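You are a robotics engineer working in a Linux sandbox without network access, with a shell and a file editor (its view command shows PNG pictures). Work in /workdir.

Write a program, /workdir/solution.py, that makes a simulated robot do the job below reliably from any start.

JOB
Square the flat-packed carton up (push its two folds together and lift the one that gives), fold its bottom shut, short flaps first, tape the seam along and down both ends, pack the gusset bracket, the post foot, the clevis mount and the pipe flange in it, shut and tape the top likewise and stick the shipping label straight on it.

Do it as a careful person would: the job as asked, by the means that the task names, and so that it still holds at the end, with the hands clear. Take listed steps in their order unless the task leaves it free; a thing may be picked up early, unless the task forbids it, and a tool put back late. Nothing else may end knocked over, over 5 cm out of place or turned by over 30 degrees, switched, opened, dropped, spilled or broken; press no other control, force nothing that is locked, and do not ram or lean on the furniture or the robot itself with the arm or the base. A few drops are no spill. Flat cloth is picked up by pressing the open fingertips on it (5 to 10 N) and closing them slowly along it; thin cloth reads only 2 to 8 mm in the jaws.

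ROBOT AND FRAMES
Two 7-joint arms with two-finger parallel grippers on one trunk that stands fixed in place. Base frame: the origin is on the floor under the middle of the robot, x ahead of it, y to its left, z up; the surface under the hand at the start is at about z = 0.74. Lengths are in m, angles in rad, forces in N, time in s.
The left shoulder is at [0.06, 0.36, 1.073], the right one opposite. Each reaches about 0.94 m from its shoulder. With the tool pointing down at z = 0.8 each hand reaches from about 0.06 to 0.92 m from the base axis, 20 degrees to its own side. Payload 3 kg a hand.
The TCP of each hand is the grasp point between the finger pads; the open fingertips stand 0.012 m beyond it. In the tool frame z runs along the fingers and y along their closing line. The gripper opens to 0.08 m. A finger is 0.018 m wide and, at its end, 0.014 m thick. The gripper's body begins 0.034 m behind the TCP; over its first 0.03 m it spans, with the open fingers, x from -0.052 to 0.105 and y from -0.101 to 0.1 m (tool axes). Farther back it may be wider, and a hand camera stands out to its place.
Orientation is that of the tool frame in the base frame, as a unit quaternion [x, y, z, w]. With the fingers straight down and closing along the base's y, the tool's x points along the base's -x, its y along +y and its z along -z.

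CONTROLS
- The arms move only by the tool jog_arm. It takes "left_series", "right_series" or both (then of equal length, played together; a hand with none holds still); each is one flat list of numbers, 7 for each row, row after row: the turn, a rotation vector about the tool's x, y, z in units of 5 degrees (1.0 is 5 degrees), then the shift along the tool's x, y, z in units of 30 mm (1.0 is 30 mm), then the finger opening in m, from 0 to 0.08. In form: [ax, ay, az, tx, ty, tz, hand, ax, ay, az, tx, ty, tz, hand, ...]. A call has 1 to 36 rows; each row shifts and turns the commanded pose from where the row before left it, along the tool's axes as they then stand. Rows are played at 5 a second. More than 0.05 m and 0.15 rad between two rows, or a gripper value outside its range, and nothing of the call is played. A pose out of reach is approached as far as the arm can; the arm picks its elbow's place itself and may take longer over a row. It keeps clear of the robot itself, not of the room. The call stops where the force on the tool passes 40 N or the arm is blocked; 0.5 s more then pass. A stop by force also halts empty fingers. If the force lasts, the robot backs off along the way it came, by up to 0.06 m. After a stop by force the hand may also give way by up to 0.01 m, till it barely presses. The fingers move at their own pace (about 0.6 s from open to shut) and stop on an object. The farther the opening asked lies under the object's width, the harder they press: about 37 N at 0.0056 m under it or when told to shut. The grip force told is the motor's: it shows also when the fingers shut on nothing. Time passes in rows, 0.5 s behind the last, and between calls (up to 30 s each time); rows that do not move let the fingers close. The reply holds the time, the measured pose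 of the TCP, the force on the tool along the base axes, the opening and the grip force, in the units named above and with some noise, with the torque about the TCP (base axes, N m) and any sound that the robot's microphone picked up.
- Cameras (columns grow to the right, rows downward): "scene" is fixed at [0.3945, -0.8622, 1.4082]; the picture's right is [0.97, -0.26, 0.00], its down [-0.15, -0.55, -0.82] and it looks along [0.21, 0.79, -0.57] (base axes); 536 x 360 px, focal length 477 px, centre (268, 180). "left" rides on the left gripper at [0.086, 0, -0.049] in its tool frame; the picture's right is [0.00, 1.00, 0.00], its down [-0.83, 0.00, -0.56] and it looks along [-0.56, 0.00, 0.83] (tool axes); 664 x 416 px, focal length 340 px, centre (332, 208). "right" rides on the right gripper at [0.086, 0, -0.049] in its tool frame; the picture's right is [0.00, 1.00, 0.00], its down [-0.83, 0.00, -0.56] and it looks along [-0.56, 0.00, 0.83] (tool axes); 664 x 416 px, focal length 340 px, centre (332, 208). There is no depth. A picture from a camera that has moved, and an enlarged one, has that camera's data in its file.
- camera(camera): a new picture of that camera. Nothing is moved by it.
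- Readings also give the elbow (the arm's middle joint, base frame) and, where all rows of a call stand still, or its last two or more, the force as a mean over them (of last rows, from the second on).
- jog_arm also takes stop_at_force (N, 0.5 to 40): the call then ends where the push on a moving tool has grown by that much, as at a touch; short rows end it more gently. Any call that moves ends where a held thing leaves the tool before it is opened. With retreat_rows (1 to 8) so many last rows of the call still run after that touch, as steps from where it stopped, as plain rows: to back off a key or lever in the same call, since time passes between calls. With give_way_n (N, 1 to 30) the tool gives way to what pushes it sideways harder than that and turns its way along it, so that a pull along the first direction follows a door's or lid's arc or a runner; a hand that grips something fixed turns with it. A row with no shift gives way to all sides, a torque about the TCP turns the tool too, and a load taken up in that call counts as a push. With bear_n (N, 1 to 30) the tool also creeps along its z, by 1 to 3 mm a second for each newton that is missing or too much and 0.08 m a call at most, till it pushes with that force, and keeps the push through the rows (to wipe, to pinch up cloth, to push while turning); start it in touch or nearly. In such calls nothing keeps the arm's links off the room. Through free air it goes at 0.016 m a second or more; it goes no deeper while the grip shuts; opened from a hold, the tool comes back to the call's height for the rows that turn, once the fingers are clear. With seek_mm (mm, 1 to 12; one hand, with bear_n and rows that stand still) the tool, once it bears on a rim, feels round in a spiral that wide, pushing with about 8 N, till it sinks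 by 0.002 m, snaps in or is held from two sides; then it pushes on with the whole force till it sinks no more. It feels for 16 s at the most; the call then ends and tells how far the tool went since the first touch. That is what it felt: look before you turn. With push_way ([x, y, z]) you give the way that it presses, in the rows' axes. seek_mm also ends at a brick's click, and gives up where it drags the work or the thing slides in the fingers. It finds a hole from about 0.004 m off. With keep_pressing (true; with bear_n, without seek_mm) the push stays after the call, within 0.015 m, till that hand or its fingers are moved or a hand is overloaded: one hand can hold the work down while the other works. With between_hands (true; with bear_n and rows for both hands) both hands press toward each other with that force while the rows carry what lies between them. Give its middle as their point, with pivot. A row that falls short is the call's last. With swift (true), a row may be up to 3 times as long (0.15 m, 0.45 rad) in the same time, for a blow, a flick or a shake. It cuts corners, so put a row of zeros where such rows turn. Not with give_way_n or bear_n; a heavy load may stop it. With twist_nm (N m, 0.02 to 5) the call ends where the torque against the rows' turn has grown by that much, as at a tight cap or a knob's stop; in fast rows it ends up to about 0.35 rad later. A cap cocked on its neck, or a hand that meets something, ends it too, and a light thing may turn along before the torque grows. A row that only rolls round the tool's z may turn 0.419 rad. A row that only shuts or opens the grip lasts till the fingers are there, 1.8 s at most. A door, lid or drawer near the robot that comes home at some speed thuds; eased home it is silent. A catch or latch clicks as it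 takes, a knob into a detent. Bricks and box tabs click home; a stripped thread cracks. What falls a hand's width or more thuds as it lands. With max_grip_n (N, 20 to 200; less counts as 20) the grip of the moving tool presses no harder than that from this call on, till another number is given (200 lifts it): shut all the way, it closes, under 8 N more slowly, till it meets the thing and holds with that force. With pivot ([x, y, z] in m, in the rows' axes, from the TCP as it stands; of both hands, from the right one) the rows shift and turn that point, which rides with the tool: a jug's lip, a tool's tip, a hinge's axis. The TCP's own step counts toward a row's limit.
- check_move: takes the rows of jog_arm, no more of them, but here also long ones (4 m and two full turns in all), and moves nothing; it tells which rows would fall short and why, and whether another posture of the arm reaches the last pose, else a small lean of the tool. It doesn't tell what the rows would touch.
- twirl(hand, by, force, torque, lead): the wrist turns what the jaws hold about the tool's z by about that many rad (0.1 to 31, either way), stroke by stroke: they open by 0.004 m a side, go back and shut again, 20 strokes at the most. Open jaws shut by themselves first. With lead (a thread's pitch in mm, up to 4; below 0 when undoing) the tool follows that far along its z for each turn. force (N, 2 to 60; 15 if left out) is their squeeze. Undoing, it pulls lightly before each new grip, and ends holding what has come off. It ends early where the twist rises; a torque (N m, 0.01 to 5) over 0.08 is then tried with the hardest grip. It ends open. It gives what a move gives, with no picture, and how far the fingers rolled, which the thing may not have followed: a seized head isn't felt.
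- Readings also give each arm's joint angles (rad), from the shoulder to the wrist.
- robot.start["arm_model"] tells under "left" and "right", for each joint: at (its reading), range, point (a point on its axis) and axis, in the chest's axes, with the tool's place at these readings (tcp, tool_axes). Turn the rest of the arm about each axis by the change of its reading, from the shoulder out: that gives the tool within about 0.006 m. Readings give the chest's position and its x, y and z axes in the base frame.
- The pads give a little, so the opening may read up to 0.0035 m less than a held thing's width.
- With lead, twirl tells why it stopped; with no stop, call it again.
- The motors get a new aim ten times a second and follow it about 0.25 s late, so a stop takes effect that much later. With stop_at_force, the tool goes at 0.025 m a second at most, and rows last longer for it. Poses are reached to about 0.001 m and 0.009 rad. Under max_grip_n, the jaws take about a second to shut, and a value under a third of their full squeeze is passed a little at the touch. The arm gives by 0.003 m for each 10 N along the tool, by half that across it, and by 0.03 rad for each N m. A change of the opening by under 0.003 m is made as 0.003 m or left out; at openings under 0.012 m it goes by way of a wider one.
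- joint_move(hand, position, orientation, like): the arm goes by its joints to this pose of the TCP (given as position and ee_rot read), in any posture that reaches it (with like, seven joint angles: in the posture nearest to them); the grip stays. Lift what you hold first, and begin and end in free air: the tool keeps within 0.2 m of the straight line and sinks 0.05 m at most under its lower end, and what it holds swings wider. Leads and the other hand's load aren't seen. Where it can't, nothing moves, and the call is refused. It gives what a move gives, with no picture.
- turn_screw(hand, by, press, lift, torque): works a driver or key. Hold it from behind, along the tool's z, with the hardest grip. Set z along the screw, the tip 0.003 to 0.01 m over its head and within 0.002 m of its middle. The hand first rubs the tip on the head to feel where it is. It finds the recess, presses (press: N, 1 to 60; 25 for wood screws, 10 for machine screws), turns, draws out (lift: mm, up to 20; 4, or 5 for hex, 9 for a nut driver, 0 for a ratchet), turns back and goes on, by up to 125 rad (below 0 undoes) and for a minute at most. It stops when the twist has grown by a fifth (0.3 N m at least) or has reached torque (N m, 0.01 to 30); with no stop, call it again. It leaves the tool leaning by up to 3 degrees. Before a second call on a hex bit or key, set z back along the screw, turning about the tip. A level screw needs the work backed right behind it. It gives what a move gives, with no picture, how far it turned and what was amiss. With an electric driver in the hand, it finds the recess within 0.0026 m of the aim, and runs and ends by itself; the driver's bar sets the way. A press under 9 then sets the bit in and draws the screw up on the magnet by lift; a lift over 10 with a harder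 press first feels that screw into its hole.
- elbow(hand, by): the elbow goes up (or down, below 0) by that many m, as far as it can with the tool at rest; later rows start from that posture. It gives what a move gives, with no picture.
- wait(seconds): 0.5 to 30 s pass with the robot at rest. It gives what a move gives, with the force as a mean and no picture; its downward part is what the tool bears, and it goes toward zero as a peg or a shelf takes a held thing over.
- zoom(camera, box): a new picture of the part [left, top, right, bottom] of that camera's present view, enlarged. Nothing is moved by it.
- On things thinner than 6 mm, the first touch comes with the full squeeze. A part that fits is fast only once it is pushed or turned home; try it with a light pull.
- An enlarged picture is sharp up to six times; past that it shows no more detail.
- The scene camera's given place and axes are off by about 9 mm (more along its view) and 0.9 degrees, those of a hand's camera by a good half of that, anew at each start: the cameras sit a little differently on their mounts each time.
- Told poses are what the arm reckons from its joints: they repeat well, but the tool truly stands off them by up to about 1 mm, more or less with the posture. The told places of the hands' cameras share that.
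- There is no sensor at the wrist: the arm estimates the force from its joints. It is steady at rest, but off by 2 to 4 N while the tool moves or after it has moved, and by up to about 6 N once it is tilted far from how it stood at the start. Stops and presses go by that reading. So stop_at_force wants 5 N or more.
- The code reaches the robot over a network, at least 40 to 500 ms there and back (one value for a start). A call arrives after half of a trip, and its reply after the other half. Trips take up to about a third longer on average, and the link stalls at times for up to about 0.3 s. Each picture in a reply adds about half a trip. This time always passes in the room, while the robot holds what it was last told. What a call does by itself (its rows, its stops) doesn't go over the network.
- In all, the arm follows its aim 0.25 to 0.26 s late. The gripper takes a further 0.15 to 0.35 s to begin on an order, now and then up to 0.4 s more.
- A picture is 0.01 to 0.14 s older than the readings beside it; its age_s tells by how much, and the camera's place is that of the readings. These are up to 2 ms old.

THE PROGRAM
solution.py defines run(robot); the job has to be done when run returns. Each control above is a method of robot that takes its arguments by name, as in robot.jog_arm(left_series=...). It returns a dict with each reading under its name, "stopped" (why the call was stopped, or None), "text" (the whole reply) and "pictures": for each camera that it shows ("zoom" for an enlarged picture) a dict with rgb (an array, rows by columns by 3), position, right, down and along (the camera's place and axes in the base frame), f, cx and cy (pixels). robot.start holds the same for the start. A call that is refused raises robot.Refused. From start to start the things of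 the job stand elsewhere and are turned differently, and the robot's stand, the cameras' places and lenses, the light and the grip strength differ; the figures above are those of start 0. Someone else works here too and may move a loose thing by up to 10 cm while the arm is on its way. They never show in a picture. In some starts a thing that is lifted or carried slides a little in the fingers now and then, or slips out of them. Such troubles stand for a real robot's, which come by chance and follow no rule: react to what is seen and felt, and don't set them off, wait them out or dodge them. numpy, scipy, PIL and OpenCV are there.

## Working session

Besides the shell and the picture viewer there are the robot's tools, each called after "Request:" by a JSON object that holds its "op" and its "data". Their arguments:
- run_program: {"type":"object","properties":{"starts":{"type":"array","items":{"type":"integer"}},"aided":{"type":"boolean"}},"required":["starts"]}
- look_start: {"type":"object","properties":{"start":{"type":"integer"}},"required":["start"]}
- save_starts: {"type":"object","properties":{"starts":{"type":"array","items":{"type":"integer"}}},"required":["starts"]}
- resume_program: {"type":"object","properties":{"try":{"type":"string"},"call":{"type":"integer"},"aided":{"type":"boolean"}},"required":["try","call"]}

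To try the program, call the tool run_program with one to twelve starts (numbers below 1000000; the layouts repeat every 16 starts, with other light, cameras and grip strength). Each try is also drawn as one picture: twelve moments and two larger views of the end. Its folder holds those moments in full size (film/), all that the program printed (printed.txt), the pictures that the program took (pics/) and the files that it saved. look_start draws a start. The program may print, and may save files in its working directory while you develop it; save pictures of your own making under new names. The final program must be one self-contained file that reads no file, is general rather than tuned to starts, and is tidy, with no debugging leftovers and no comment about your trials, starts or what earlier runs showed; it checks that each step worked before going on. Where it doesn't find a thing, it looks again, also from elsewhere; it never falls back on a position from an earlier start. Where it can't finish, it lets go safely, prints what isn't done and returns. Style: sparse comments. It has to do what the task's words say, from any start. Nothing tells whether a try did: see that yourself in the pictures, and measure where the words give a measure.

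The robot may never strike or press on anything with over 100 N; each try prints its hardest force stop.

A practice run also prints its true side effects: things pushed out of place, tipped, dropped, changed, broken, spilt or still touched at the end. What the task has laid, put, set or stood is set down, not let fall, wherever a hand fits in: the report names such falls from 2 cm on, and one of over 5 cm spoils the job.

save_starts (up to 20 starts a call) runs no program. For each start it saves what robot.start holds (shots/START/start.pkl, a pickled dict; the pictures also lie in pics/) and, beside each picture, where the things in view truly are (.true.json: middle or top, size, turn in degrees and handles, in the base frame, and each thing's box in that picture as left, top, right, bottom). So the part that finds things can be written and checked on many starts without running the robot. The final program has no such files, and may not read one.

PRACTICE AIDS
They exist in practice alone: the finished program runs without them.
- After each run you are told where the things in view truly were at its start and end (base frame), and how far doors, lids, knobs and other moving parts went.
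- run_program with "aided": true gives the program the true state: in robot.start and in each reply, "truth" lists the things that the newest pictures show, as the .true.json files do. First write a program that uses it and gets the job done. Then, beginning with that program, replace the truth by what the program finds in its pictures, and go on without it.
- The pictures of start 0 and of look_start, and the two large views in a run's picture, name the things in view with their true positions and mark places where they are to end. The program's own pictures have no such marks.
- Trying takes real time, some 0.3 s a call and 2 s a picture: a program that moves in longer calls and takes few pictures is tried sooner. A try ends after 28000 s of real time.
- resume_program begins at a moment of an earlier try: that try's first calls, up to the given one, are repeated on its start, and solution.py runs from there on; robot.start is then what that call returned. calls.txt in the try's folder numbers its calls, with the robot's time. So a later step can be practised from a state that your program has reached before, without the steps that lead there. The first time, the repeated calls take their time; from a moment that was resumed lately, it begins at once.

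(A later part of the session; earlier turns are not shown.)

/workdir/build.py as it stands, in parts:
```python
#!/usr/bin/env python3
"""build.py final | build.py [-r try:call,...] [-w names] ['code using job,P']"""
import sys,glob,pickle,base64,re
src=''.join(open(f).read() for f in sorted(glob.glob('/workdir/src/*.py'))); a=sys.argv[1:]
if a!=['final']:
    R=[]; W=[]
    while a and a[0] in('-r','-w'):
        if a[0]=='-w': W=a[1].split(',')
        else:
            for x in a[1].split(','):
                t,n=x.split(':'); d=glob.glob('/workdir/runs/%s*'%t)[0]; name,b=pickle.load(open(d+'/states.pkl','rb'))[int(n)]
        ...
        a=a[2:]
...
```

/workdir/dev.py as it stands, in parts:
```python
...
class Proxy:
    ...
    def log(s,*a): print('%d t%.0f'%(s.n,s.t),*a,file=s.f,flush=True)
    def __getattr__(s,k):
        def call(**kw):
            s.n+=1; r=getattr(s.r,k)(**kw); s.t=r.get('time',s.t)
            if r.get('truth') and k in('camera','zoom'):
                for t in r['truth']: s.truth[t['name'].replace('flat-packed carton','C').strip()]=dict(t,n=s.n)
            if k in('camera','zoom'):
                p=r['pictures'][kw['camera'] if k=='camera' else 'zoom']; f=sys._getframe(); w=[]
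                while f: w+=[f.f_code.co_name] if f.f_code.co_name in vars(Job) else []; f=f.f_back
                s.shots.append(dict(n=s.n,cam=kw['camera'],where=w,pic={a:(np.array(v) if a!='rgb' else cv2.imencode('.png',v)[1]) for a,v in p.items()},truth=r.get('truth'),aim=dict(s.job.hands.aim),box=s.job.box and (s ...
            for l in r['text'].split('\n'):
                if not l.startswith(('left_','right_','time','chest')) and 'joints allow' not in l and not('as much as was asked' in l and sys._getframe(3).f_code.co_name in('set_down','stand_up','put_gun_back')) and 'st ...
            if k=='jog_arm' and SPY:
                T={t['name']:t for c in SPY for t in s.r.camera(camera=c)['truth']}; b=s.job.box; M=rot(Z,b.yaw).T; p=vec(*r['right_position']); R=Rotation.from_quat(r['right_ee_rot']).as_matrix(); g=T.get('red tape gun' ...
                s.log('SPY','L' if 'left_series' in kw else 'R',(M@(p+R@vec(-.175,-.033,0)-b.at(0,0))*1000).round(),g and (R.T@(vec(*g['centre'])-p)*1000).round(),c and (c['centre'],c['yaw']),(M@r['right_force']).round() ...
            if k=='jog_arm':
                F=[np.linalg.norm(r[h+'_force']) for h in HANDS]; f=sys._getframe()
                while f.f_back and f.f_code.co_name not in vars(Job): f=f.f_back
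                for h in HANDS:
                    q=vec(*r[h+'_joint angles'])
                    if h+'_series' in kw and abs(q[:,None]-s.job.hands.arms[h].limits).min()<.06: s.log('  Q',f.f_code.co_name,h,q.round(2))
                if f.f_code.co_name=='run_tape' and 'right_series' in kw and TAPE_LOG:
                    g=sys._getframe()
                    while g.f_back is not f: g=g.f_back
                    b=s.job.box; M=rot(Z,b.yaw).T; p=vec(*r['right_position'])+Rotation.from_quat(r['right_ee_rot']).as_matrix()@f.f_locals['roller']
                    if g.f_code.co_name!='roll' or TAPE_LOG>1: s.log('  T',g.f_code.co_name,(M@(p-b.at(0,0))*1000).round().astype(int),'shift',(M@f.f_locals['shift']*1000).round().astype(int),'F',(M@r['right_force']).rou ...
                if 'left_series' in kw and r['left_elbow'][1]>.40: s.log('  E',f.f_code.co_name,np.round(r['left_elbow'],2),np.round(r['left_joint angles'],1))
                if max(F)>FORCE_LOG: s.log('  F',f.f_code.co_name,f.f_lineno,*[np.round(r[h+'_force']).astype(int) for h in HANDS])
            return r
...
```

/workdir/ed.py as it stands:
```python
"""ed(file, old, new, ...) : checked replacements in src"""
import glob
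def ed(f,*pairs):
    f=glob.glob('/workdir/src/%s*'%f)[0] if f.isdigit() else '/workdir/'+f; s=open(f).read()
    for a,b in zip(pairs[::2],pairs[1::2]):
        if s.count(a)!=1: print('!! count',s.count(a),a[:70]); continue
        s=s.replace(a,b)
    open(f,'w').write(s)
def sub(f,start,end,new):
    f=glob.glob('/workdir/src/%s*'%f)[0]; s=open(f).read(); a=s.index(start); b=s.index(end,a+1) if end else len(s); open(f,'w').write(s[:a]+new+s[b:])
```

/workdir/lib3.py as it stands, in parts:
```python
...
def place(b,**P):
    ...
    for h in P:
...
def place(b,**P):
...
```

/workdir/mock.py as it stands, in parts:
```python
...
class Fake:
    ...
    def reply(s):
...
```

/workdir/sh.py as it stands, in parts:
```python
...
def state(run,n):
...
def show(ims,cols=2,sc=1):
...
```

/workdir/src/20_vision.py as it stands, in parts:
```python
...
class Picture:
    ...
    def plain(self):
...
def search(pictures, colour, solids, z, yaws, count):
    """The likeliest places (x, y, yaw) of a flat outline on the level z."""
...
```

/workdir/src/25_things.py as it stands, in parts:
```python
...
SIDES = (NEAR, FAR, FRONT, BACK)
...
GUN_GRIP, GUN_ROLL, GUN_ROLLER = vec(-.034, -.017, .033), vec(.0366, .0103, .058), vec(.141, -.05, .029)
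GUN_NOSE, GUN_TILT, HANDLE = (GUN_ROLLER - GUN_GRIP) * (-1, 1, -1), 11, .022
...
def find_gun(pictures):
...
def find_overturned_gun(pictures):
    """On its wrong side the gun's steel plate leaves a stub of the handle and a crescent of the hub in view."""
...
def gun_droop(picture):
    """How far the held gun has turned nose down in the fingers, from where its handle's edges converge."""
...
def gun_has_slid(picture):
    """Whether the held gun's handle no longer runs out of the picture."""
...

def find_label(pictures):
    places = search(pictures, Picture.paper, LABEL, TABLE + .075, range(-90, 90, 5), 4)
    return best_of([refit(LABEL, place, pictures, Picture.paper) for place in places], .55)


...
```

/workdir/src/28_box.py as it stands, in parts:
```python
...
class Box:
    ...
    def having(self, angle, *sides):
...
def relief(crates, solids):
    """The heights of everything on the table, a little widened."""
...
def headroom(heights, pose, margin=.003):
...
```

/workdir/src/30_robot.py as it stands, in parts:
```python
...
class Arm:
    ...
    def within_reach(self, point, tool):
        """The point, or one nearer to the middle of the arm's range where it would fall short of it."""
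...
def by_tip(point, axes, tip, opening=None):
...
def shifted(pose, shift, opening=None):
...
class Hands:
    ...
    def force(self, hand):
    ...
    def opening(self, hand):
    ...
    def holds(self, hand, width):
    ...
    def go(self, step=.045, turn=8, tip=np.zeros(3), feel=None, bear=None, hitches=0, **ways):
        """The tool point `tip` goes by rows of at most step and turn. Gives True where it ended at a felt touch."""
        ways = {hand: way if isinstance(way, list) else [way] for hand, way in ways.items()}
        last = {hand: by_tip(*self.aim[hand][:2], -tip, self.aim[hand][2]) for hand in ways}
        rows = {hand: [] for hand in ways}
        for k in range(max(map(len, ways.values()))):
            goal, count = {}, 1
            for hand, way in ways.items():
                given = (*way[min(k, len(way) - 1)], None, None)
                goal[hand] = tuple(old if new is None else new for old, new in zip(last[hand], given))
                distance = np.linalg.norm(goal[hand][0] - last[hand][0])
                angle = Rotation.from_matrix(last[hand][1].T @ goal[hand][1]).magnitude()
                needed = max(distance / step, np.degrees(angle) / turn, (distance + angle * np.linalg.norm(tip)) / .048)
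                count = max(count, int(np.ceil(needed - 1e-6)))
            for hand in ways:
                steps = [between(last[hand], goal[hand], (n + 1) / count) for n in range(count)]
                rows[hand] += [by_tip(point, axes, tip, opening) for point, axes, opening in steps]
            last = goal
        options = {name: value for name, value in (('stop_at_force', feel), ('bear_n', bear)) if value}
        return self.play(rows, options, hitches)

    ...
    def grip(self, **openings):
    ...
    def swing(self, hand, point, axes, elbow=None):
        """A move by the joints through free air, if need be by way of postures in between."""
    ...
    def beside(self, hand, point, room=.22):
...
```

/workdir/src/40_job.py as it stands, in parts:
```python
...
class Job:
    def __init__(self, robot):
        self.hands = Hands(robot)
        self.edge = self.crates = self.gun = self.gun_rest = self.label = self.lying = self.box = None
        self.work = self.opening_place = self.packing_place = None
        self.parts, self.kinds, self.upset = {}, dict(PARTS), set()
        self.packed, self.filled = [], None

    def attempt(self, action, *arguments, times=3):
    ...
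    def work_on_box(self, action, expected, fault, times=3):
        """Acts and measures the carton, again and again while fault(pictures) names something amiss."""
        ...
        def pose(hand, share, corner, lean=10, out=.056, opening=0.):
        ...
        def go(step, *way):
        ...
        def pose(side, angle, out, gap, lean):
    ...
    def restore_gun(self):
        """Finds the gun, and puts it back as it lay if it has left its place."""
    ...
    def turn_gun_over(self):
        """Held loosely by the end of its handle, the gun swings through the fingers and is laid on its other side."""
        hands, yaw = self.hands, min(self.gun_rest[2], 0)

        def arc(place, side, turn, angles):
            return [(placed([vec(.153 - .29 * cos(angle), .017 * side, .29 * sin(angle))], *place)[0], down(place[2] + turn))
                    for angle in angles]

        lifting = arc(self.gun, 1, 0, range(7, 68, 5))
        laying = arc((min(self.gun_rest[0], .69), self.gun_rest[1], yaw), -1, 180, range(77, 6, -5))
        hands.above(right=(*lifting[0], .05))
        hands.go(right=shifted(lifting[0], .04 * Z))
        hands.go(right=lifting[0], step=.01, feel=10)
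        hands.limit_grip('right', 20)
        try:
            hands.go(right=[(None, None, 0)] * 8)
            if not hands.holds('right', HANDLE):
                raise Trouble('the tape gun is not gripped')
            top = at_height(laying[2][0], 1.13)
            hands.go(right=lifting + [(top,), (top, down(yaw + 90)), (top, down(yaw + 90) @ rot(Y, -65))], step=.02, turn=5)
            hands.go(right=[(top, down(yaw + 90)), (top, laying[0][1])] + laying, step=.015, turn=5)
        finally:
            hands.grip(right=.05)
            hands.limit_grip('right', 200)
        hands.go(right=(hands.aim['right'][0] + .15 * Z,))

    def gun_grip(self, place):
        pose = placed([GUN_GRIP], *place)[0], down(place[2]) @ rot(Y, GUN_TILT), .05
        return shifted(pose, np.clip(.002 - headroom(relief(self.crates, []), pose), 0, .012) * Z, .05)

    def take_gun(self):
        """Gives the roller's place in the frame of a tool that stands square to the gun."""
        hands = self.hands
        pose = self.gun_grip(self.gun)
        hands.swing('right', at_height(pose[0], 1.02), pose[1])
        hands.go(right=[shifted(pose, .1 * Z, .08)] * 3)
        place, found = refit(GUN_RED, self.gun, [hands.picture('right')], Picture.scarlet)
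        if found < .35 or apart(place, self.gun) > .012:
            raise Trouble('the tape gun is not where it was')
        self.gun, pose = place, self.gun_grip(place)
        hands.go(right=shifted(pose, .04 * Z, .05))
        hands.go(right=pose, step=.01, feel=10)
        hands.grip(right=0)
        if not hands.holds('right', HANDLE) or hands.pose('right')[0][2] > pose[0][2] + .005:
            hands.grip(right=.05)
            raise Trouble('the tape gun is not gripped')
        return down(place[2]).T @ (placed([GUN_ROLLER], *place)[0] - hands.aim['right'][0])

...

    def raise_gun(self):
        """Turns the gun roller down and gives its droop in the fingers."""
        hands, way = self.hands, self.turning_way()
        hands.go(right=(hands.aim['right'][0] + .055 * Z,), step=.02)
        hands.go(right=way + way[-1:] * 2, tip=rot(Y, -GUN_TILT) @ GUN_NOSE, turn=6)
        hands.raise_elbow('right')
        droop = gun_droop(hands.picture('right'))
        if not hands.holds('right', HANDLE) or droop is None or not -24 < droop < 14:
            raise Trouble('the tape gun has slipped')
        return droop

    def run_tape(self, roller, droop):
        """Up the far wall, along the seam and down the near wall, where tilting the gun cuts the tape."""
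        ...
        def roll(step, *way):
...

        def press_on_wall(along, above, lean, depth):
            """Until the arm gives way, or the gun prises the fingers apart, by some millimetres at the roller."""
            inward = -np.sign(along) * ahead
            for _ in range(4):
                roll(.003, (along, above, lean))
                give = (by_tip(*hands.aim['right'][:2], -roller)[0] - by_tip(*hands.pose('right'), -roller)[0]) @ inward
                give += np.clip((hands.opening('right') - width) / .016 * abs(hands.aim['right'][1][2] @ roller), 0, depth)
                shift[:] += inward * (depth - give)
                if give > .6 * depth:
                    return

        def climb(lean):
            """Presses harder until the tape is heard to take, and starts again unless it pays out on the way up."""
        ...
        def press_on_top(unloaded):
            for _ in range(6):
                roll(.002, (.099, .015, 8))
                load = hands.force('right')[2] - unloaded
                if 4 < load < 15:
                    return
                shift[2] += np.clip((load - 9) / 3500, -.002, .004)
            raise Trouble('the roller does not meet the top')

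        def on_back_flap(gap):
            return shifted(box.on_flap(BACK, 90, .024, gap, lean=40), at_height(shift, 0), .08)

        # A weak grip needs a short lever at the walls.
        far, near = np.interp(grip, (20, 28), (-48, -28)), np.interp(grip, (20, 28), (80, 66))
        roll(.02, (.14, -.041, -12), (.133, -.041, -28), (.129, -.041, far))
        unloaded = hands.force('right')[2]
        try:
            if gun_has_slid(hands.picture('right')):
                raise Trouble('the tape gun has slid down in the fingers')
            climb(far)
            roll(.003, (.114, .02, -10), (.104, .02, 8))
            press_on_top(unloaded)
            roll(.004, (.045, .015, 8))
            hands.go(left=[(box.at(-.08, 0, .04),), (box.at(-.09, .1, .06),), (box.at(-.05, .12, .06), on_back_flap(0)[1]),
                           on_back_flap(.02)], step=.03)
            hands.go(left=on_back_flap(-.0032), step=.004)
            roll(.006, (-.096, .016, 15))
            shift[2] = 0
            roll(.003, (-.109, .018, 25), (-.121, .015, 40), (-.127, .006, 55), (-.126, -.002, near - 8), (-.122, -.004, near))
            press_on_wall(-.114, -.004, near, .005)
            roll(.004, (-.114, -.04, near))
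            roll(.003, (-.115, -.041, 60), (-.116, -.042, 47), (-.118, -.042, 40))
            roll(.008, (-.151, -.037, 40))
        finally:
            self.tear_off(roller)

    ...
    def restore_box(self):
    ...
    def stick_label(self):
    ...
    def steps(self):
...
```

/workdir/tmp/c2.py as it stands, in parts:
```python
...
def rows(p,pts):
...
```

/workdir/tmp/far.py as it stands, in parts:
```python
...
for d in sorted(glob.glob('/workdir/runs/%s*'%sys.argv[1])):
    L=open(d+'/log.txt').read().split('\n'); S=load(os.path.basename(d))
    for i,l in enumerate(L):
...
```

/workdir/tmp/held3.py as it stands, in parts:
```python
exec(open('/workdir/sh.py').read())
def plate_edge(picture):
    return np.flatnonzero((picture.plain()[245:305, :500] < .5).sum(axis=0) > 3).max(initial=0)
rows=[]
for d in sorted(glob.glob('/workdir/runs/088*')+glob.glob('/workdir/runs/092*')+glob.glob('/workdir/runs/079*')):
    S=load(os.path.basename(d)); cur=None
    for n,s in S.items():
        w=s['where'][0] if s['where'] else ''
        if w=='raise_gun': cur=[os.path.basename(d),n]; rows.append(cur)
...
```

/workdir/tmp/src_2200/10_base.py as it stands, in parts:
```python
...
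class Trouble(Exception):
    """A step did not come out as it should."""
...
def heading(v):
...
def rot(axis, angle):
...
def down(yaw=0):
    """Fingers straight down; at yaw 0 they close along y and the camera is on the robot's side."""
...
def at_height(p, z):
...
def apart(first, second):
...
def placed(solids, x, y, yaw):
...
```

View /workdir/tmp/a.png

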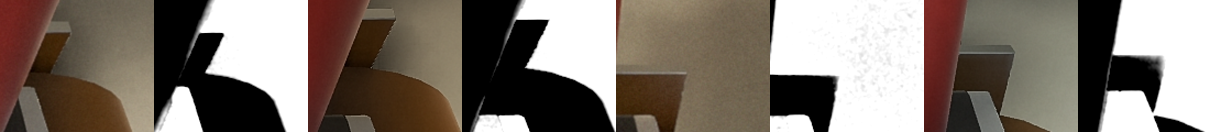

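```bash
cd /workdir && python3 - <<'E'
exec(open('sh.py').read())
R=[]
for d in sorted(glob.glob('runs/088*')+glob.glob('runs/092*')+glob.glob('runs/079*')):
    for l in open(d+'/log.txt'):
        m=re.match(r'(\d+) t\d+ run_tape',l)
        if m: w=state(d[5:],int(m[1])).hands.reply['right_opening']*1000
        m=re.search(r'T press_on_top \[(.*?)\] shift \[(.*?)\] F \[(.*?)\] \[(.*?)\] open ([\d.]+)',l)
        if m:
            p,s=[np.array(m[k].split(),float) for k in (1,2)]
            R.append((round(p[0]-99-s[0]+max(0,float(m[5])-w)/16*175,1),d[5:],p[0]-99-s[0],round(float(m[5])-w,1)))
print(sorted(R)[::-1][:8])
exec(open('ed.py').read())
ed('25','''def find_label(pictures):''','''def plate_edge(picture):
    """The column where the held gun's brown plate ends beside the finger; NaN where what lies behind it is as brown."""
    edge = np.flatnonzero((picture.plain()[245:305, :500] < .5).sum(axis=0) > 3).max(initial=0)
    return edge if edge < 495 else np.nan


def find_label(pictures):''')
ed('40','''self.edge = self.crates = self.gun = self.gun_rest = self.label = self.lying = self.box = None''',
'''self.edge = self.crates = self.gun = self.gun_rest = self.plate = self.label = self.lying = self.box = None''',
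'''shifted(pose, np.clip(.002 - headroom(relief(self.crates, []), pose), 0, .012) * Z, .05)''',
'''shifted(pose, np.clip(.002 - headroom(relief(self.crates, []), pose, -.003), 0, .012) * Z, .05)''',
'''            raise Trouble('the tape gun is not gripped')
        return down(place[2]).T''','''            raise Trouble('the tape gun is not gripped')
        self.plate = plate_edge(hands.picture('right'))
        return down(place[2]).T''',
'''    def raise_gun(self):
        """Turns the gun roller down and gives its droop in the fingers."""''','''    def check_gun(self):
        """Gives the gun's droop in the fingers, provided that they still hold it where they took it."""
        picture = self.hands.picture('right')
        droop = gun_droop(picture)
        slid = gun_has_slid(picture) or plate_edge(picture) < self.plate - 5
        if slid or not self.hands.holds('right', HANDLE) or droop is None or not -24 < droop < 14:
            raise Trouble('the tape gun has slipped in the fingers')
        return droop

    def raise_gun(self):''',
'''        droop = gun_droop(hands.picture('right'))
        if not hands.holds('right', HANDLE) or droop is None or not -24 < droop < 14:
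            raise Trouble('the tape gun has slipped')
        return droop

    def run_tape''','''        return self.check_gun()

    def run_tape''',
'''        def press_on_wall(along, above, lean, depth):
            """Until the arm gives way, or the gun prises the fingers apart, by some millimetres at the roller."""
            inward = -np.sign(along) * ahead
            for _ in range(4):
                roll(.003, (along, above, lean))
                give = (by_tip(*hands.aim['right'][:2], -roller)[0] - by_tip(*hands.pose('right'), -roller)[0]) @ inward
                give += np.clip((hands.opening('right') - width) / .016 * abs(hands.aim['right'][1][2] @ roller), 0, depth)
                shift[:] += inward * (depth - give)
''','''        def held_back(way, most):
            """How far the roller lags, as the arm gives way and the gun prises the fingers apart."""
            lag = (by_tip(*hands.aim['right'][:2], -roller)[0] - by_tip(*hands.pose('right'), -roller)[0]) @ way
            return lag + np.clip((hands.opening('right') - width) / .016 * abs(hands.aim['right'][1][2] @ roller), 0, most)

        def press_on_wall(along, above, lean, depth):
            inward = -np.sign(along) * ahead
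            for _ in range(4):
                roll(.003, (along, above, lean))
                give = held_back(inward, depth)
                shift[:] += inward * (depth - give)
''',
'''                load = hands.force('right')[2] - unloaded
                if 4 < load < 15:''','''                if held_back(-ahead, .01) > .0065:
                    raise Trouble('the roller has caught behind the corner')
                load = hands.force('right')[2] - unloaded
                if 4 < load < 15:''',
'''            if gun_has_slid(hands.picture('right')):
                raise Trouble('the tape gun has slid down in the fingers')
            climb(far)''','''            self.check_gun()
            climb(far)''',
'''            shift[2] = 0
''','''            shift[2] = max(shift[2], 0)
''')
E
```

```text
[(np.float64(9.3), '092_start178', np.float64(6.0), 0.3), (np.float64(2.2), '088_start174', np.float64(0.0), 0.2), (np.float64(2.2), '088_start174', np.float64(0.0), 0.2), (np.float64(2.0), '092_start182', np.float64(2.0), 0.0), (np.float64(2.0), '092_start182', np.float64(2.0), 0.0), (np.float64(2.0), '092_start179', np.float64(2.0), 0.0), (np.float64(2.0), '079_start34', np.float64(2.0), 0.0), (np.float64(2.0), '079_start34', np.float64(2.0), 0.0)]
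```

```bash
cd /workdir && sed -i 's/held_back(-ahead, .01) > .0065/held_back(-ahead, .01) > .005/' src/40_job.py && sed -n '233,256p;274,296p' runs/092_start178/calls.txt | awk '{printf "%s:%s ",$1,$4}'; echo; python3 - <<'E'
exec(open('sh.py').read())
run='092_start178'; S=load(run)
for n in (232,259,273,346):
    j=state(run,n); print(n,j.gun.round(3),j.hands.aim['right'][0].round(3),j.hands.aim['right'][1][:,2].round(2),round(heading(-j.hands.aim['right'][1][:,0])),np.round(j.hands.reply['right_joint angles'],2))
L=[n for n,s in S.items() if 232<n<350 and s['where'] and 'look_for_gun' in s['where']]; print(L)
ims=[]
for n in L:
    p=S[n]['get'](); a,b=find_gun([p]),find_overturned_gun([p]); print(n,a,b); ims.append(p.rgb)
show(ims[:9],3,.6)
E
```

```text
233:joint_move 234:jog_arm 235:camera 236:jog_arm 237:joint_move 238:jog_arm 239:camera 240:jog_arm 241:joint_move 242:jog_arm 243:jog_arm 244:jog_arm 245:jog_arm 246:jog_arm 247:jog_arm 248:jog_arm 249:jog_arm 250:jog_arm 251:jog_arm 252:jog_arm 253:jog_arm 254:jog_arm 255:jog_arm 256:jog_arm 274:jog_arm 275:jog_arm 276:joint_move 277:jog_arm 278:jog_arm 279:jog_arm 280:jog_arm 281:jog_arm 282:jog_arm 283:jog_arm 284:jog_arm 285:jog_arm 286:joint_move 287:jog_arm 288:camera 289:joint_move 290:jog_arm 291:camera 292:camera 293:joint_move 294:jog_arm 295:camera 296:jog_arm 
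232 [ 0.811 -0.534 -5.212] [ 0.684 -0.467  1.152] [-0.06  0.32 -0.95] 100 [-0.98  0.46  0.92  1.44 -0.04  1.5  -1.83]
259 [ 0.811 -0.532 -5.562] [ 0.834 -0.543  1.009] [ 0.01 -0.   -1.  ] 103 [-0.28  1.16  0.23  0.39 -0.21  1.58 -2.  ]
273 [ 0.811 -0.532 -5.562] [ 0.673 -0.466  1.152] [-0.06  0.32 -0.95] 100 [-1.05  0.44  0.99  1.49 -0.04  1.49 -1.83]
346 [ 0.811 -0.532 -5.562] [ 0.835 -0.522  1.035] [ 0.02 -0.   -1.  ] 0 [-0.28  1.1   0.28  0.44 -0.25  1.59 -0.16]
[235, 239, 276, 298, 324]
235 None None
239 None [   0.79104586   -0.35814482 -159.62461473]
276 None [ 0.7890996  -0.52583164 -9.16649516]
298 None [ 0.78708735 -0.5251589  -7.80316025]
324 [ 0.70689415 -0.54485765 -5.75646382] None
```

View /workdir/tmp/a.png

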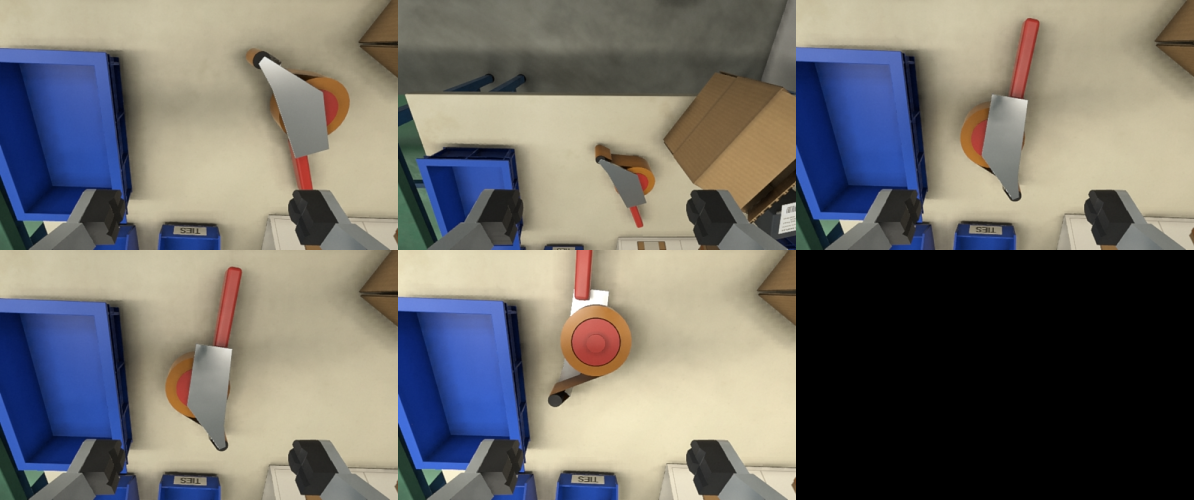

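```bash
cd /workdir && python3 - <<'E'
exec(open('ed.py').read())
ed('30','''            for hand in ways:
                self.swing(hand, self.beside(hand, self.aim[hand][0], room), self.aim[hand][1])''','''            for hand in ways:
                point, axes, _ = self.aim[hand]
                self.swing(hand, self.arms[hand].within_reach(self.beside(hand, point, room), axes), axes)''')
E
cat > tmp/t178.txt <<'E'
h=job.hands
job.plate=np.nan
roller=down(job.gun[2]).T@(placed([GUN_ROLLER],*job.gun)[0]-job.gun_grip(job.gun)[0])
def first():
    try: job.run_tape(roller,job.check_gun())
    finally: job.attempt(job.put_gun_back)
todo=[first]
job.work_on_box(lambda:(todo.pop() if todo else job.shut_and_tape)(),lambda:[job.box.having(90,*SIDES),job.box.having(45,*SIDES),job.box],job.untaped,times=7)
P.log('plate',job.plate)
job.restore_gun(); job.restore_box(); job.stick_label(); job.restore_gun()
E
./build.py -r 092_start178:631 -w check_gun "$(cat tmp/t178.txt)"
```

```text
/workdir/runs/092_start178 run_tape 1353.0
112078
```

Request:
{"op": "resume_program", "data": {"try": "092_start178", "call": 631}}

```text
start 178: the program ran to its end; ended at 1982 s after 262 calls; force stops 1, the hardest at 50 N; side effects: none; picture: runs/093_start178/film.png
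truly, at the start (base frame, m): flat-packed carton middle [0.728, -0.143, 0.742], turned -98.0 degrees; gusset bracket middle [0.659, 0.039, 0.759], turned -94.0 degrees; flat-packed carton inside top [0.683, -0.137, 0.818], turned -98.0 degrees; post foot middle [0.636, 0.136, 0.759], turned -84.0 degrees; clevis mount middle [0.77, 0.068, 0.759], turned 177.0 degrees; pipe flange middle [0.744, 0.152, 0.758], turned -90.0 degrees; shipping label middle [0.881, 0.11, 0.815], turned -74.0 degrees; flat-packed carton back bottom flap middle [0.618, -0.279, 0.751], turned to 0.0 degrees (shut 90.0, open 0.0); flat-packed carton right bottom flap middle [0.617, -0.309, 0.744], turned to -0.0 degrees (shut 90.0, open 0.0); flat-packed carton front bottom flap middle [0.64, -0.13, 0.742], turned to 0.0 degrees (shut 90.0, open 0.0); flat-packed carton left bottom flap middle [0.648, -0.101, 0.748], turned to 0.0 degrees (shut 90.0, open 0.0); small crate middle [0.81, 0.38, 0.777], turned 1.0 degrees; flat-packed carton back wall middle [0.706, -0.292, 0.751], turned to 178.0 degrees (shut 90.0, open 0.0); flat-packed carton right wall middle [0.701, -0.322, 0.744], turned to 2.0 degrees (shut 90.0, open 0.0); flat-packed carton left wall middle [0.732, -0.114, 0.748], turned to 2.0 degrees (shut 90.0, open 0.0); label feeder middle [0.906, 0.117, 0.777], turned -74.0 degrees
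truly, at the end (base frame, m): flat-packed carton middle [0.345, 0.124, 0.155], turned 156.0 degrees; gusset bracket middle [0.651, -0.205, 0.759], turned -114.0 degrees; flat-packed carton inside top [0.326, 0.083, 0.079], turned 156.0 degrees; post foot middle [0.6, -0.09, 0.759], turned -29.0 degrees; clevis mount middle [0.685, -0.144, 0.759], turned -118.0 degrees; pipe flange middle [0.575, -0.146, 0.758], turned -52.0 degrees; shipping label middle [0.881, 0.11, 0.815], turned -74.0 degrees
truly, parts that move: flat-packed carton back bottom flap turns from 90 (shut) to 0 (open) degrees: 0 at the start, -104.8 to 90.3 on the way, 90.3 at the end; flat-packed carton right bottom flap turns from 90 (shut) to 0 (open) degrees: -0 at the start, -9.9 to 120.3 on the way, 90 at the end; flat-packed carton front bottom flap turns from 90 (shut) to 0 (open) degrees: 0 at the start, -108.3 to 90.3 on the way, 90.3 at the end; flat-packed carton left bottom flap turns from 90 (shut) to 0 (open) degrees: 0 at the start, -9.5 to 119.6 on the way, 90 at the end; flat-packed carton back wall turns from 90 (shut) to 0 (open) degrees: 178 at the start, 45 to 178 on the way, 92.6 at the end; flat-packed carton right wall turns from 90 (shut) to 0 (open) degrees: 2 at the start, 2 to 135 on the way, 87.4 at the end; flat-packed carton left wall turns from 90 (shut) to 0 (open) degrees: 2 at the start, 2 to 135 on the way, 87.4 at the end; flat-packed carton left top flap turns from 90 (shut) to 0 (open) degrees: 0 at the start, -1.3 to 0 on the way, -1.1 at the end
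Trying again: the left arm finds no way
Interrupted: out of reach, approached as far as the arm can: row 1 (row 1: the arm would meet the other arm; short by 0.025 m and 0.0 rad)
Trying again: the carton is not to be seen
Interrupted: the carton is not to be seen
Trying again: the carton is not to be seen
Interrupted: the carton is not where it was
Trying again: the carton is not to be seen
Interrupted: the carton is not where it was
Trying again: the carton is not to be seen
Interrupted: the carton is not where it was
Trying again: the carton is not to be seen
Interrupted: the carton is not where it was
Trying again: the carton is not to be seen
Interrupted: the carton is not where it was
Stopped the carton is not to be seen
```

```bash
cd /workdir && cat > tmp/tslide.txt <<'E'
take=Job.take_gun; N=[0]
def fake(self):
    r=take(self); N[0]+=1; h=self.hands; P.log('plate',self.plate)
    if N[0]<3:
        h.grip(right=.04); h.go(right=(h.aim['right'][0]-rot(Z,self.gun[2])@X*(.012 if N[0]==1 else .018),),step=.01); h.grip(right=0)
        if N[0]==2: self.plate=np.nan
    return r
Job.take_gun=fake
for name,step in job.steps()[:4]: step()
E
./build.py -w check_gun "$(cat tmp/tslide.txt)"
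```

```text
103564
```

Request:
{"op": "run_program", "data": {"starts": [178,170]}}

```text
start 178: the program ran to its end; ended at 915 s after 416 calls; force stops 0; side effects: none; picture: runs/094_start178/film.png
truly, at the start (base frame, m): flat-packed carton middle [0.728, -0.143, 0.742], turned -98.0 degrees; gusset bracket middle [0.659, 0.039, 0.759], turned -94.0 degrees; flat-packed carton inside top [0.683, -0.137, 0.818], turned -98.0 degrees; post foot middle [0.636, 0.136, 0.759], turned -84.0 degrees; clevis mount middle [0.77, 0.068, 0.759], turned 177.0 degrees; pipe flange middle [0.744, 0.152, 0.758], turned -90.0 degrees; shipping label middle [0.881, 0.11, 0.815], turned -74.0 degrees; flat-packed carton back bottom flap middle [0.618, -0.279, 0.751], turned to 0.0 degrees (shut 90.0, open 0.0); flat-packed carton right bottom flap middle [0.617, -0.309, 0.744], turned to -0.0 degrees (shut 90.0, open 0.0); flat-packed carton front bottom flap middle [0.64, -0.13, 0.742], turned to 0.0 degrees (shut 90.0, open 0.0); flat-packed carton left bottom flap middle [0.648, -0.101, 0.748], turned to 0.0 degrees (shut 90.0, open 0.0); small crate middle [0.81, 0.38, 0.777], turned 1.0 degrees; flat-packed carton back wall middle [0.706, -0.292, 0.751], turned to 178.0 degrees (shut 90.0, open 0.0); flat-packed carton right wall middle [0.701, -0.322, 0.744], turned to 2.0 degrees (shut 90.0, open 0.0); flat-packed carton left wall middle [0.732, -0.114, 0.748], turned to 2.0 degrees (shut 90.0, open 0.0); label feeder middle [0.906, 0.117, 0.777], turned -74.0 degrees
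truly, at the end (base frame, m): flat-packed carton middle [0.591, -0.231, 0.866], turned -31.0 degrees; gusset bracket middle [0.6, 0.209, 0.759], turned -91.0 degrees; flat-packed carton inside top [0.63, -0.165, 0.911], turned -31.0 degrees; clevis mount middle [0.77, 0.075, 0.759], turned -135.0 degrees; pipe flange middle [0.744, 0.152, 0.758], turned -90.0 degrees; shipping label middle [0.881, 0.11, 0.815], turned -74.0 degrees; flat-packed carton left bottom flap middle [0.573, -0.133, 0.913], turned to 89.7 degrees (shut 90.0, open 0.0); flat-packed carton back bottom flap middle [0.656, -0.135, 0.917], turned to 90.0 degrees (shut 90.0, open 0.0); flat-packed carton left wall middle [0.542, -0.112, 0.866], turned to 87.4 degrees (shut 90.0, open 0.0); flat-packed carton back wall middle [0.675, -0.102, 0.866], turned to 92.6 degrees (shut 90.0, open 0.0); flat-packed carton front bottom flap middle [0.611, -0.198, 0.917], turned to 90.0 degrees (shut 90.0, open 0.0); flat-packed carton right bottom flap middle [0.693, -0.201, 0.913], turned to 89.7 degrees (shut 90.0, open 0.0); flat-packed carton right wall middle [0.725, -0.221, 0.866], turned to 87.4 degrees (shut 90.0, open 0.0); flat-packed carton left top flap middle [0.541, -0.111, 0.782], turned to -1.1 degrees (shut 90.0, open 0.0); flat-packed carton back top flap middle [0.676, -0.102, 0.778], turned to -0.5 degrees (shut 90.0, open 0.0); red tape gun middle [0.824, -0.534, 0.769], turned -6.0 degrees
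truly, parts that move: flat-packed carton back bottom flap turns from 90 (shut) to 0 (open) degrees: 0 at the start, -105.1 to 90 on the way, 90 at the end; flat-packed carton right bottom flap turns from 90 (shut) to 0 (open) degrees: -0 at the start, -9.8 to 120.3 on the way, 89.7 at the end; flat-packed carton front bottom flap turns from 90 (shut) to 0 (open) degrees: 0 at the start, -108.4 to 90 on the way, 90 at the end; flat-packed carton left bottom flap turns from 90 (shut) to 0 (open) degrees: 0 at the start, -9.6 to 118.8 on the way, 89.7 at the end; flat-packed carton back wall turns from 90 (shut) to 0 (open) degrees: 178 at the start, 45 to 178 on the way, 92.6 at the end; flat-packed carton right wall turns from 90 (shut) to 0 (open) degrees: 2 at the start, 2 to 135 on the way, 87.4 at the end; flat-packed carton left wall turns from 90 (shut) to 0 (open) degrees: 2 at the start, 2 to 135 on the way, 87.4 at the end; flat-packed carton left top flap turns from 90 (shut) to 0 (open) degrees: 0 at the start, -1.3 to 0 on the way, -1.1 at the end
Trying again: the gusset bracket is not where it was
Interrupted: the roller has caught behind the corner
Trying again: the seam is not taped all along
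Interrupted: the right arm finds no way
Trying again: the seam is not taped all along
Interrupted: the right arm finds no way
Trying again: the seam is not taped all along
Interrupted: the right arm finds no way
Trying again: the seam is not taped all along
Interrupted: the right arm finds no way
Trying again: the seam is not taped all along
Interrupted: the right arm finds no way
Trying again: the seam is not taped all along
Interrupted: the right arm finds no way
Stopped the seam is not taped all along

start 170: the program ran to its end; ended at 828 s after 396 calls; force stops 0; side effects: none; picture: runs/094_start170/film.png
truly, at the start (base frame, m): flat-packed carton middle [0.64, -0.175, 0.742], turned -90.0 degrees; gusset bracket middle [0.517, 0.029, 0.759], turned -105.0 degrees; flat-packed carton inside top [0.595, -0.175, 0.818], turned -90.0 degrees; post foot middle [0.511, 0.21, 0.759], turned -106.0 degrees; clevis mount middle [0.642, 0.018, 0.759], turned -134.0 degrees; pipe flange middle [0.655, 0.166, 0.758], turned 30.0 degrees; shipping label middle [0.75, 0.06, 0.815], turned -90.0 degrees; flat-packed carton left bottom flap middle [0.555, -0.145, 0.748], turned to 0.0 degrees (shut 90.0, open 0.0); flat-packed carton front bottom flap middle [0.551, -0.175, 0.742], turned to 0.0 degrees (shut 90.0, open 0.0); flat-packed carton left wall middle [0.64, -0.145, 0.748], turned to 2.0 degrees (shut 90.0, open 0.0); flat-packed carton back bottom flap middle [0.551, -0.325, 0.751], turned to 0.0 degrees (shut 90.0, open 0.0); small crate middle [0.71, 0.33, 0.777], turned 1.0 degrees; label feeder middle [0.776, 0.06, 0.777], turned -90.0 degrees; flat-packed carton back wall middle [0.64, -0.325, 0.751], turned to 178.0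 degrees (shut 90.0, open 0.0); flat-packed carton right wall middle [0.64, -0.355, 0.744], turned to 2.0 degrees (shut 90.0, open 0.0); flat-packed carton left top flap middle [0.725, -0.145, 0.748], turned to 0.0 degrees (shut 90.0, open 0.0)
truly, at the end (base frame, m): flat-packed carton middle [0.543, -0.231, 0.866], turned -31.0 degrees; gusset bracket middle [0.507, 0.046, 0.759], turned -92.0 degrees; flat-packed carton inside top [0.582, -0.166, 0.911], turned -31.0 degrees; shipping label middle [0.75, 0.06, 0.815], turned -90.0 degrees; flat-packed carton left bottom flap middle [0.525, -0.133, 0.913], turned to 89.9 degrees (shut 90.0, open 0.0); flat-packed carton back bottom flap middle [0.607, -0.136, 0.917], turned to 90.2 degrees (shut 90.0, open 0.0); flat-packed carton left wall middle [0.493, -0.112, 0.866], turned to 87.5 degrees (shut 90.0, open 0.0); red tape gun middle [0.67, -0.572, 0.769], turned 5.0 degrees; flat-packed carton back wall middle [0.627, -0.103, 0.866], turned to 92.5 degrees (shut 90.0, open 0.0); flat-packed carton front bottom flap middle [0.562, -0.199, 0.917], turned to 90.2 degrees (shut 90.0, open 0.0); flat-packed carton right bottom flap middle [0.644, -0.201, 0.913], turned to 89.9 degrees (shut 90.0, open 0.0); flat-packed carton left top flap middle [0.493, -0.112, 0.782], turned to -0.9 degrees (shut 90.0, open 0.0); small crate middle [0.73, -0.815, 0.777], turned -2.0 degrees; flat-packed carton back top flap middle [0.626, -0.104, 0.778], turned to 1.4 degrees (shut 90.0, open 0.0); flat-packed carton right wall middle [0.676, -0.222, 0.866], turned to 87.5 degrees (shut 90.0, open 0.0)
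truly, parts that move: flat-packed carton left bottom flap turns from 90 (shut) to 0 (open) degrees: 0 at the start, -9.4 to 118.9 on the way, 89.9 at the end; flat-packed carton front bottom flap turns from 90 (shut) to 0 (open) degrees: 0 at the start, -109.1 to 90.3 on the way, 90.2 at the end; flat-packed carton left wall turns from 90 (shut) to 0 (open) degrees: 2 at the start, 2 to 135 on the way, 87.5 at the end; flat-packed carton back bottom flap turns from 90 (shut) to 0 (open) degrees: 0 at the start, -104.8 to 90.3 on the way, 90.2 at the end; flat-packed carton back wall turns from 90 (shut) to 0 (open) degrees: 178 at the start, 45 to 178 on the way, 92.5 at the end; flat-packed carton right wall turns from 90 (shut) to 0 (open) degrees: 2 at the start, 2 to 135 on the way, 87.5 at the end; flat-packed carton left top flap turns from 90 (shut) to 0 (open) degrees: 0 at the start, -1.2 to 0 on the way, -0.9 at the end; flat-packed carton front top flap turns from 90 (shut) to 0 (open) degrees: 0 at the start, 0 to 3.3 on the way, 2.3 at the end
Interrupted: the tape has not taken
Trying again: the long flaps are not held shut
Interrupted: what was held has left the fingers
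Trying again: the long flaps are not held shut
```

```bash
cd /workdir; uptime; for s in 178 170; do echo == $s; awk '/take_gun/{f=1} f' runs/094_start$s/log.txt | grep -vE "heard" | cut -c1-130 | head -44; done; python3 - <<'E'
exec(open('sh.py').read())
for run in('094_start178','094_start170'):
    S=load(run); print([(n,s['where'][0][:5],float(plate_edge(s['get']()))) for n,s in S.items() if s['where'] and s['where'][0] in('take_gun','check_gun')])
E
```

```text
 01:14:59 up 18:17,  0 users,  load average: 0.16, 0.13, 0.11
== 178
207 t442 take_gun
214 t455 plate 461
217 t461 raise_gun
220 t472 check_gun
221 t472  droop -7.8 None grip 41.9
221 t472 run_tape
222 t477 check_gun
224 t479   T climb [125  -1 -44] shift [0 0 0] F [11  0  1] [-6 -1 11] open 22.1
225 t480   T climb [126  -1 -44] shift [5 0 0] F [7 1 0] [-4 -1 11] open 22.1
226 t482   T climb [126  -1 -43] shift [4 0 0] F [7 1 0] [-4 -1 11] open 22.1
227 t486   T climb [123  -1  20] shift [3 0 0] F [ 7  1 -1] [-2 -1 10] open 22.1
229 t490   T press_on_top [111  -1  19] shift [3 0 0] F [12  0  6] [-2  0 10] open 22.1
230 t493 !! run_tape the roller has caught behind the corner
230 t493 put_gun_back
239 t514 !! shut_and_tape the roller has caught behind the corner
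247 t526 look_at_box 0 [ 0.6323 -0.1637] [-32  89  84  85  88  88] [0.73] | 
247 t526 shut_and_tape
266 t580 follow_box 0 [ 0.6317 -0.1616] [-31  89  90  90  90  90] [0.85] | 
266 t580 take_gun
267 t580 !! take_gun the right arm finds no way
267 t580 !! shut_and_tape the right arm finds no way
275 t591 look_at_box 0 [ 0.632  -0.1644] [-32  89  86  84  88  88] [0.76] | 
275 t591 shut_and_tape
294 t644 follow_box 0 [ 0.6311 -0.1623] [-31  89  90  90  90  90] [0.79] | 
294 t644 take_gun
295 t644 !! take_gun the right arm finds no way
295 t644 !! shut_and_tape the right arm finds no way
303 t656 look_at_box 0 [ 0.6319 -0.1647] [-31  89  86  84  88  93] [0.76] | 
303 t656 shut_and_tape
322 t707 follow_box 0 [ 0.6312 -0.1617] [-31  89  90  90  90  90] [0.83] | 
322 t707 take_gun
323 t707 !! take_gun the right arm finds no way
323 t707 !! shut_and_tape the right arm finds no way
331 t719 look_at_box 0 [ 0.6319 -0.1648] [-31  89  84  83  88  89] [0.76] | 
331 t719 shut_and_tape
350 t772 follow_box 0 [ 0.6315 -0.1626] [-31  89  90  90  90  90] [0.8] | 
350 t772 take_gun
351 t772 !! take_gun the right arm finds no way
351 t772 !! shut_and_tape the right arm finds no way
359 t784 look_at_box 0 [ 0.6318 -0.1656] [-31  89  86  84  88  93] [0.75] | 
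359 t784 shut_and_tape
378 t835 follow_box 0 [ 0.6312 -0.1627] [-31  89  90  90  90  90] [0.86] | 
378 t835 take_gun
379 t835 !! take_gun the right arm finds no way
== 170
197 t398 take_gun
204 t411 plate 454
207 t416 raise_gun
210 t427 check_gun
211 t427  droop 2.6 None grip 20.0
211 t427 run_tape
212 t432 check_gun
214 t434   T climb [121   0 -43] shift [0 0 0] F [ 7  1 -2] [-2 -3 11] open 23.5
215 t435   T climb [121   1 -42] shift [3 0 0] F [ 3 -1 -1] [-2 -3 11] open 23.5
216 t436   T climb [121   1 -42] shift [3 0 0] F [ 2 -1 -1] [-2 -3 11] open 23.5
217 t440   T climb [122   1  19] shift [3 0 0] F [ 5  2 -3] [-2 -3 11] open 23.5
218 t443   T climb [132   1 -40] shift [3 0 0] F [ 3  0 -2] [-2 -3 11] open 22.4
219 t445   T climb [125   0 -42] shift [3 0 0] F [ 8  0 -2] [-2 -3 10] open 23.0
220 t446   T climb [125   0 -42] shift [3 0 0] F [ 8  0 -2] [-2 -3 11] open 23.0
221 t450   T climb [121   1  18] shift [2 0 0] F [ 6  1 -2] [-2 -3 10] open 23.8
222 t453   T climb [130   1 -40] shift [2 0 0] F [ 3  0 -2] [-2 -3 10] open 22.4
223 t455   T climb [123   0 -42] shift [2 0 0] F [ 6  2 -1] [-2 -3 10] open 23.8
224 t459   T climb [122   1  19] shift [4 0 0] F [ 5  0 -2] [-3 -3 11] open 23.8
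225 t462   T climb [132   1 -40] shift [4 0 0] F [ 2  1 -3] [-1 -3 10] open 22.4
226 t466 !! run_tape the tape has not taken
226 t466 put_gun_back
235 t485 !! shut_and_tape the tape has not taken
243 t496 look_at_box 0 [ 0.5914 -0.1717] [-32  89  79  65  45  48] [0.7] | 
243 t496 shut_and_tape
263 t531 look_at_box 0 [ 0.5915 -0.1722] [-32  89  80  67  45  48] [0.69] | 
282 t581 follow_box 0 [ 0.5907 -0.1703] [-32  89  90  90  90  90] [0.71] | 
282 t581 take_gun
289 t593 plate 454
292 t599 raise_gun
293 t601   > stopped in row 3 (right hand): the held thing left the tool
293 t601 !! raise_gun what was held has left the fingers
293 t601 put_gun_back
295 t604 !! shut_and_tape what was held has left the fingers
303 t616 look_at_box 0 [ 0.5829 -0.1686] [-32  89  80  70  46  48] [0.71] | 
303 t616 shut_and_tape
323 t649 look_at_box 0 [ 0.5828 -0.1685] [-32  89  80  72  46  48] [0.73] | 
342 t698 follow_box 0 [ 0.5822 -0.1664] [-32  89  90  90  90  90] [0.77] | 
342 t698 take_gun
349 t710 plate 454
349 t710 raise_gun
352 t722 check_gun
353 t722  droop 0.8 None grip 19.7
353 t722 run_tape
354 t726 check_gun
[(210, 'take_', 479.0), (214, 'take_', 461.0), (221, 'check', nan), (223, 'check', nan)]
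[(200, 'take_', 474.0), (204, 'take_', 454.0), (211, 'check', 450.0), (213, 'check', nan), (285, 'take_', 475.0), (289, 'take_', 454.0), (345, 'take_', 475.0), (349, 'take_', 454.0), (353, 'check', 457.0), (355, 'check', nan)]
```

```bash
cd /workdir && python3 - <<'E'
exec(open('ed.py').read())
sub('25','def plate_edge(picture):','def find_label','''def plate_spot(picture):
    """A pixel just inside the corner of the held gun's brown plate, where the ground behind lets that corner show."""
    brown = picture.plain()[245:310, :500] < .1
    column = np.flatnonzero(brown.sum(axis=0) > 3).max(initial=0)
    return (255 + brown[:, column - 4].argmax(), column - 7) if 425 < column < 490 else None


''')
ed('40',"self.plate = plate_edge(hands.picture('right'))","self.plate = plate_spot(hands.picture('right'))",
"plate_edge(picture) < self.plate - 5","(self.plate and picture.plain()[self.plate] > .8)",
"hands.swing('right', at_height(pose[0], 1.02), pose[1])","hands.swing('right', hands.arms['right'].within_reach(at_height(pose[0], 1.02), pose[1]), pose[1])")
E
grep -n -A8 "^def plate_spot" src/25_things.py | tail -4
cat > tmp/held4.py <<'E'
exec(open('/workdir/sh.py').read())
N=0; bad=[]
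for d in sorted(glob.glob('/workdir/runs/088*')+glob.glob('/workdir/runs/092*')+glob.glob('/workdir/runs/079*')):
    S=load(os.path.basename(d)); rows=[]; cur=None
    for n,s in S.items():
        w=s['where'][0] if s['where'] else ''
        if w=='raise_gun': cur=[]; n0=n; rows.append(cur)
        if w in('raise_gun','run_tape','put_gun_back') and cur is not None and n-n0<45: cur.append(s['get']())
    for r in rows:
        if len(r)<4: continue
        D=[gun_droop(p) for p in r]
        if None in D or D[3]>min(D[:2])+2.5: continue
        spot=plate_spot(r[3]); N+=1
        if spot is None: bad.append((d[-12:],None)); continue
        m=[int(np.argmax(p.plain()[spot[0],spot[1]-20:]>.8))-20 for p in r[:2]]
        if min(m)<4: bad.append((d[-12:],m,np.round(D)))
print(N,bad)
for run in('094_start178','094_start170'):
    S=load(run); out=[]
    for n,s in S.items():
        if s['where'] and s['where'][0]=='take_gun': spot=plate_spot(s['get']())
        if s['where'] and s['where'][0]=='check_gun': out.append((n,tuple(map(int,spot)),int(np.argmax(s['get']().plain()[spot[0],spot[1]-20:]>.8))-20))
    print(run,out)
S=load('092_start178'); spot=plate_spot(S[402]['get']()); print([float(S[n]['get']().plain()[spot]) for n in (377,379,631,633)])
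E
python3 tmp/held4.py
```

```text
178-
179-
180-def find_label(pictures):
181-    places = search(pictures, Picture.paper, LABEL, TABLE + .075, range(-90, 90, 5), 4)
43 [('092_start176', [-20, -20], array([-8., -8., -8., -8.]))]
094_start178 [(221, (301, 452), -20), (223, (301, 452), -20)]
094_start170 [(211, (295, 445), 6), (213, (295, 445), 6), (353, (296, 445), 9), (355, (296, 445), 8)]
[0.0, 0.0, 1.0, 1.0]
```

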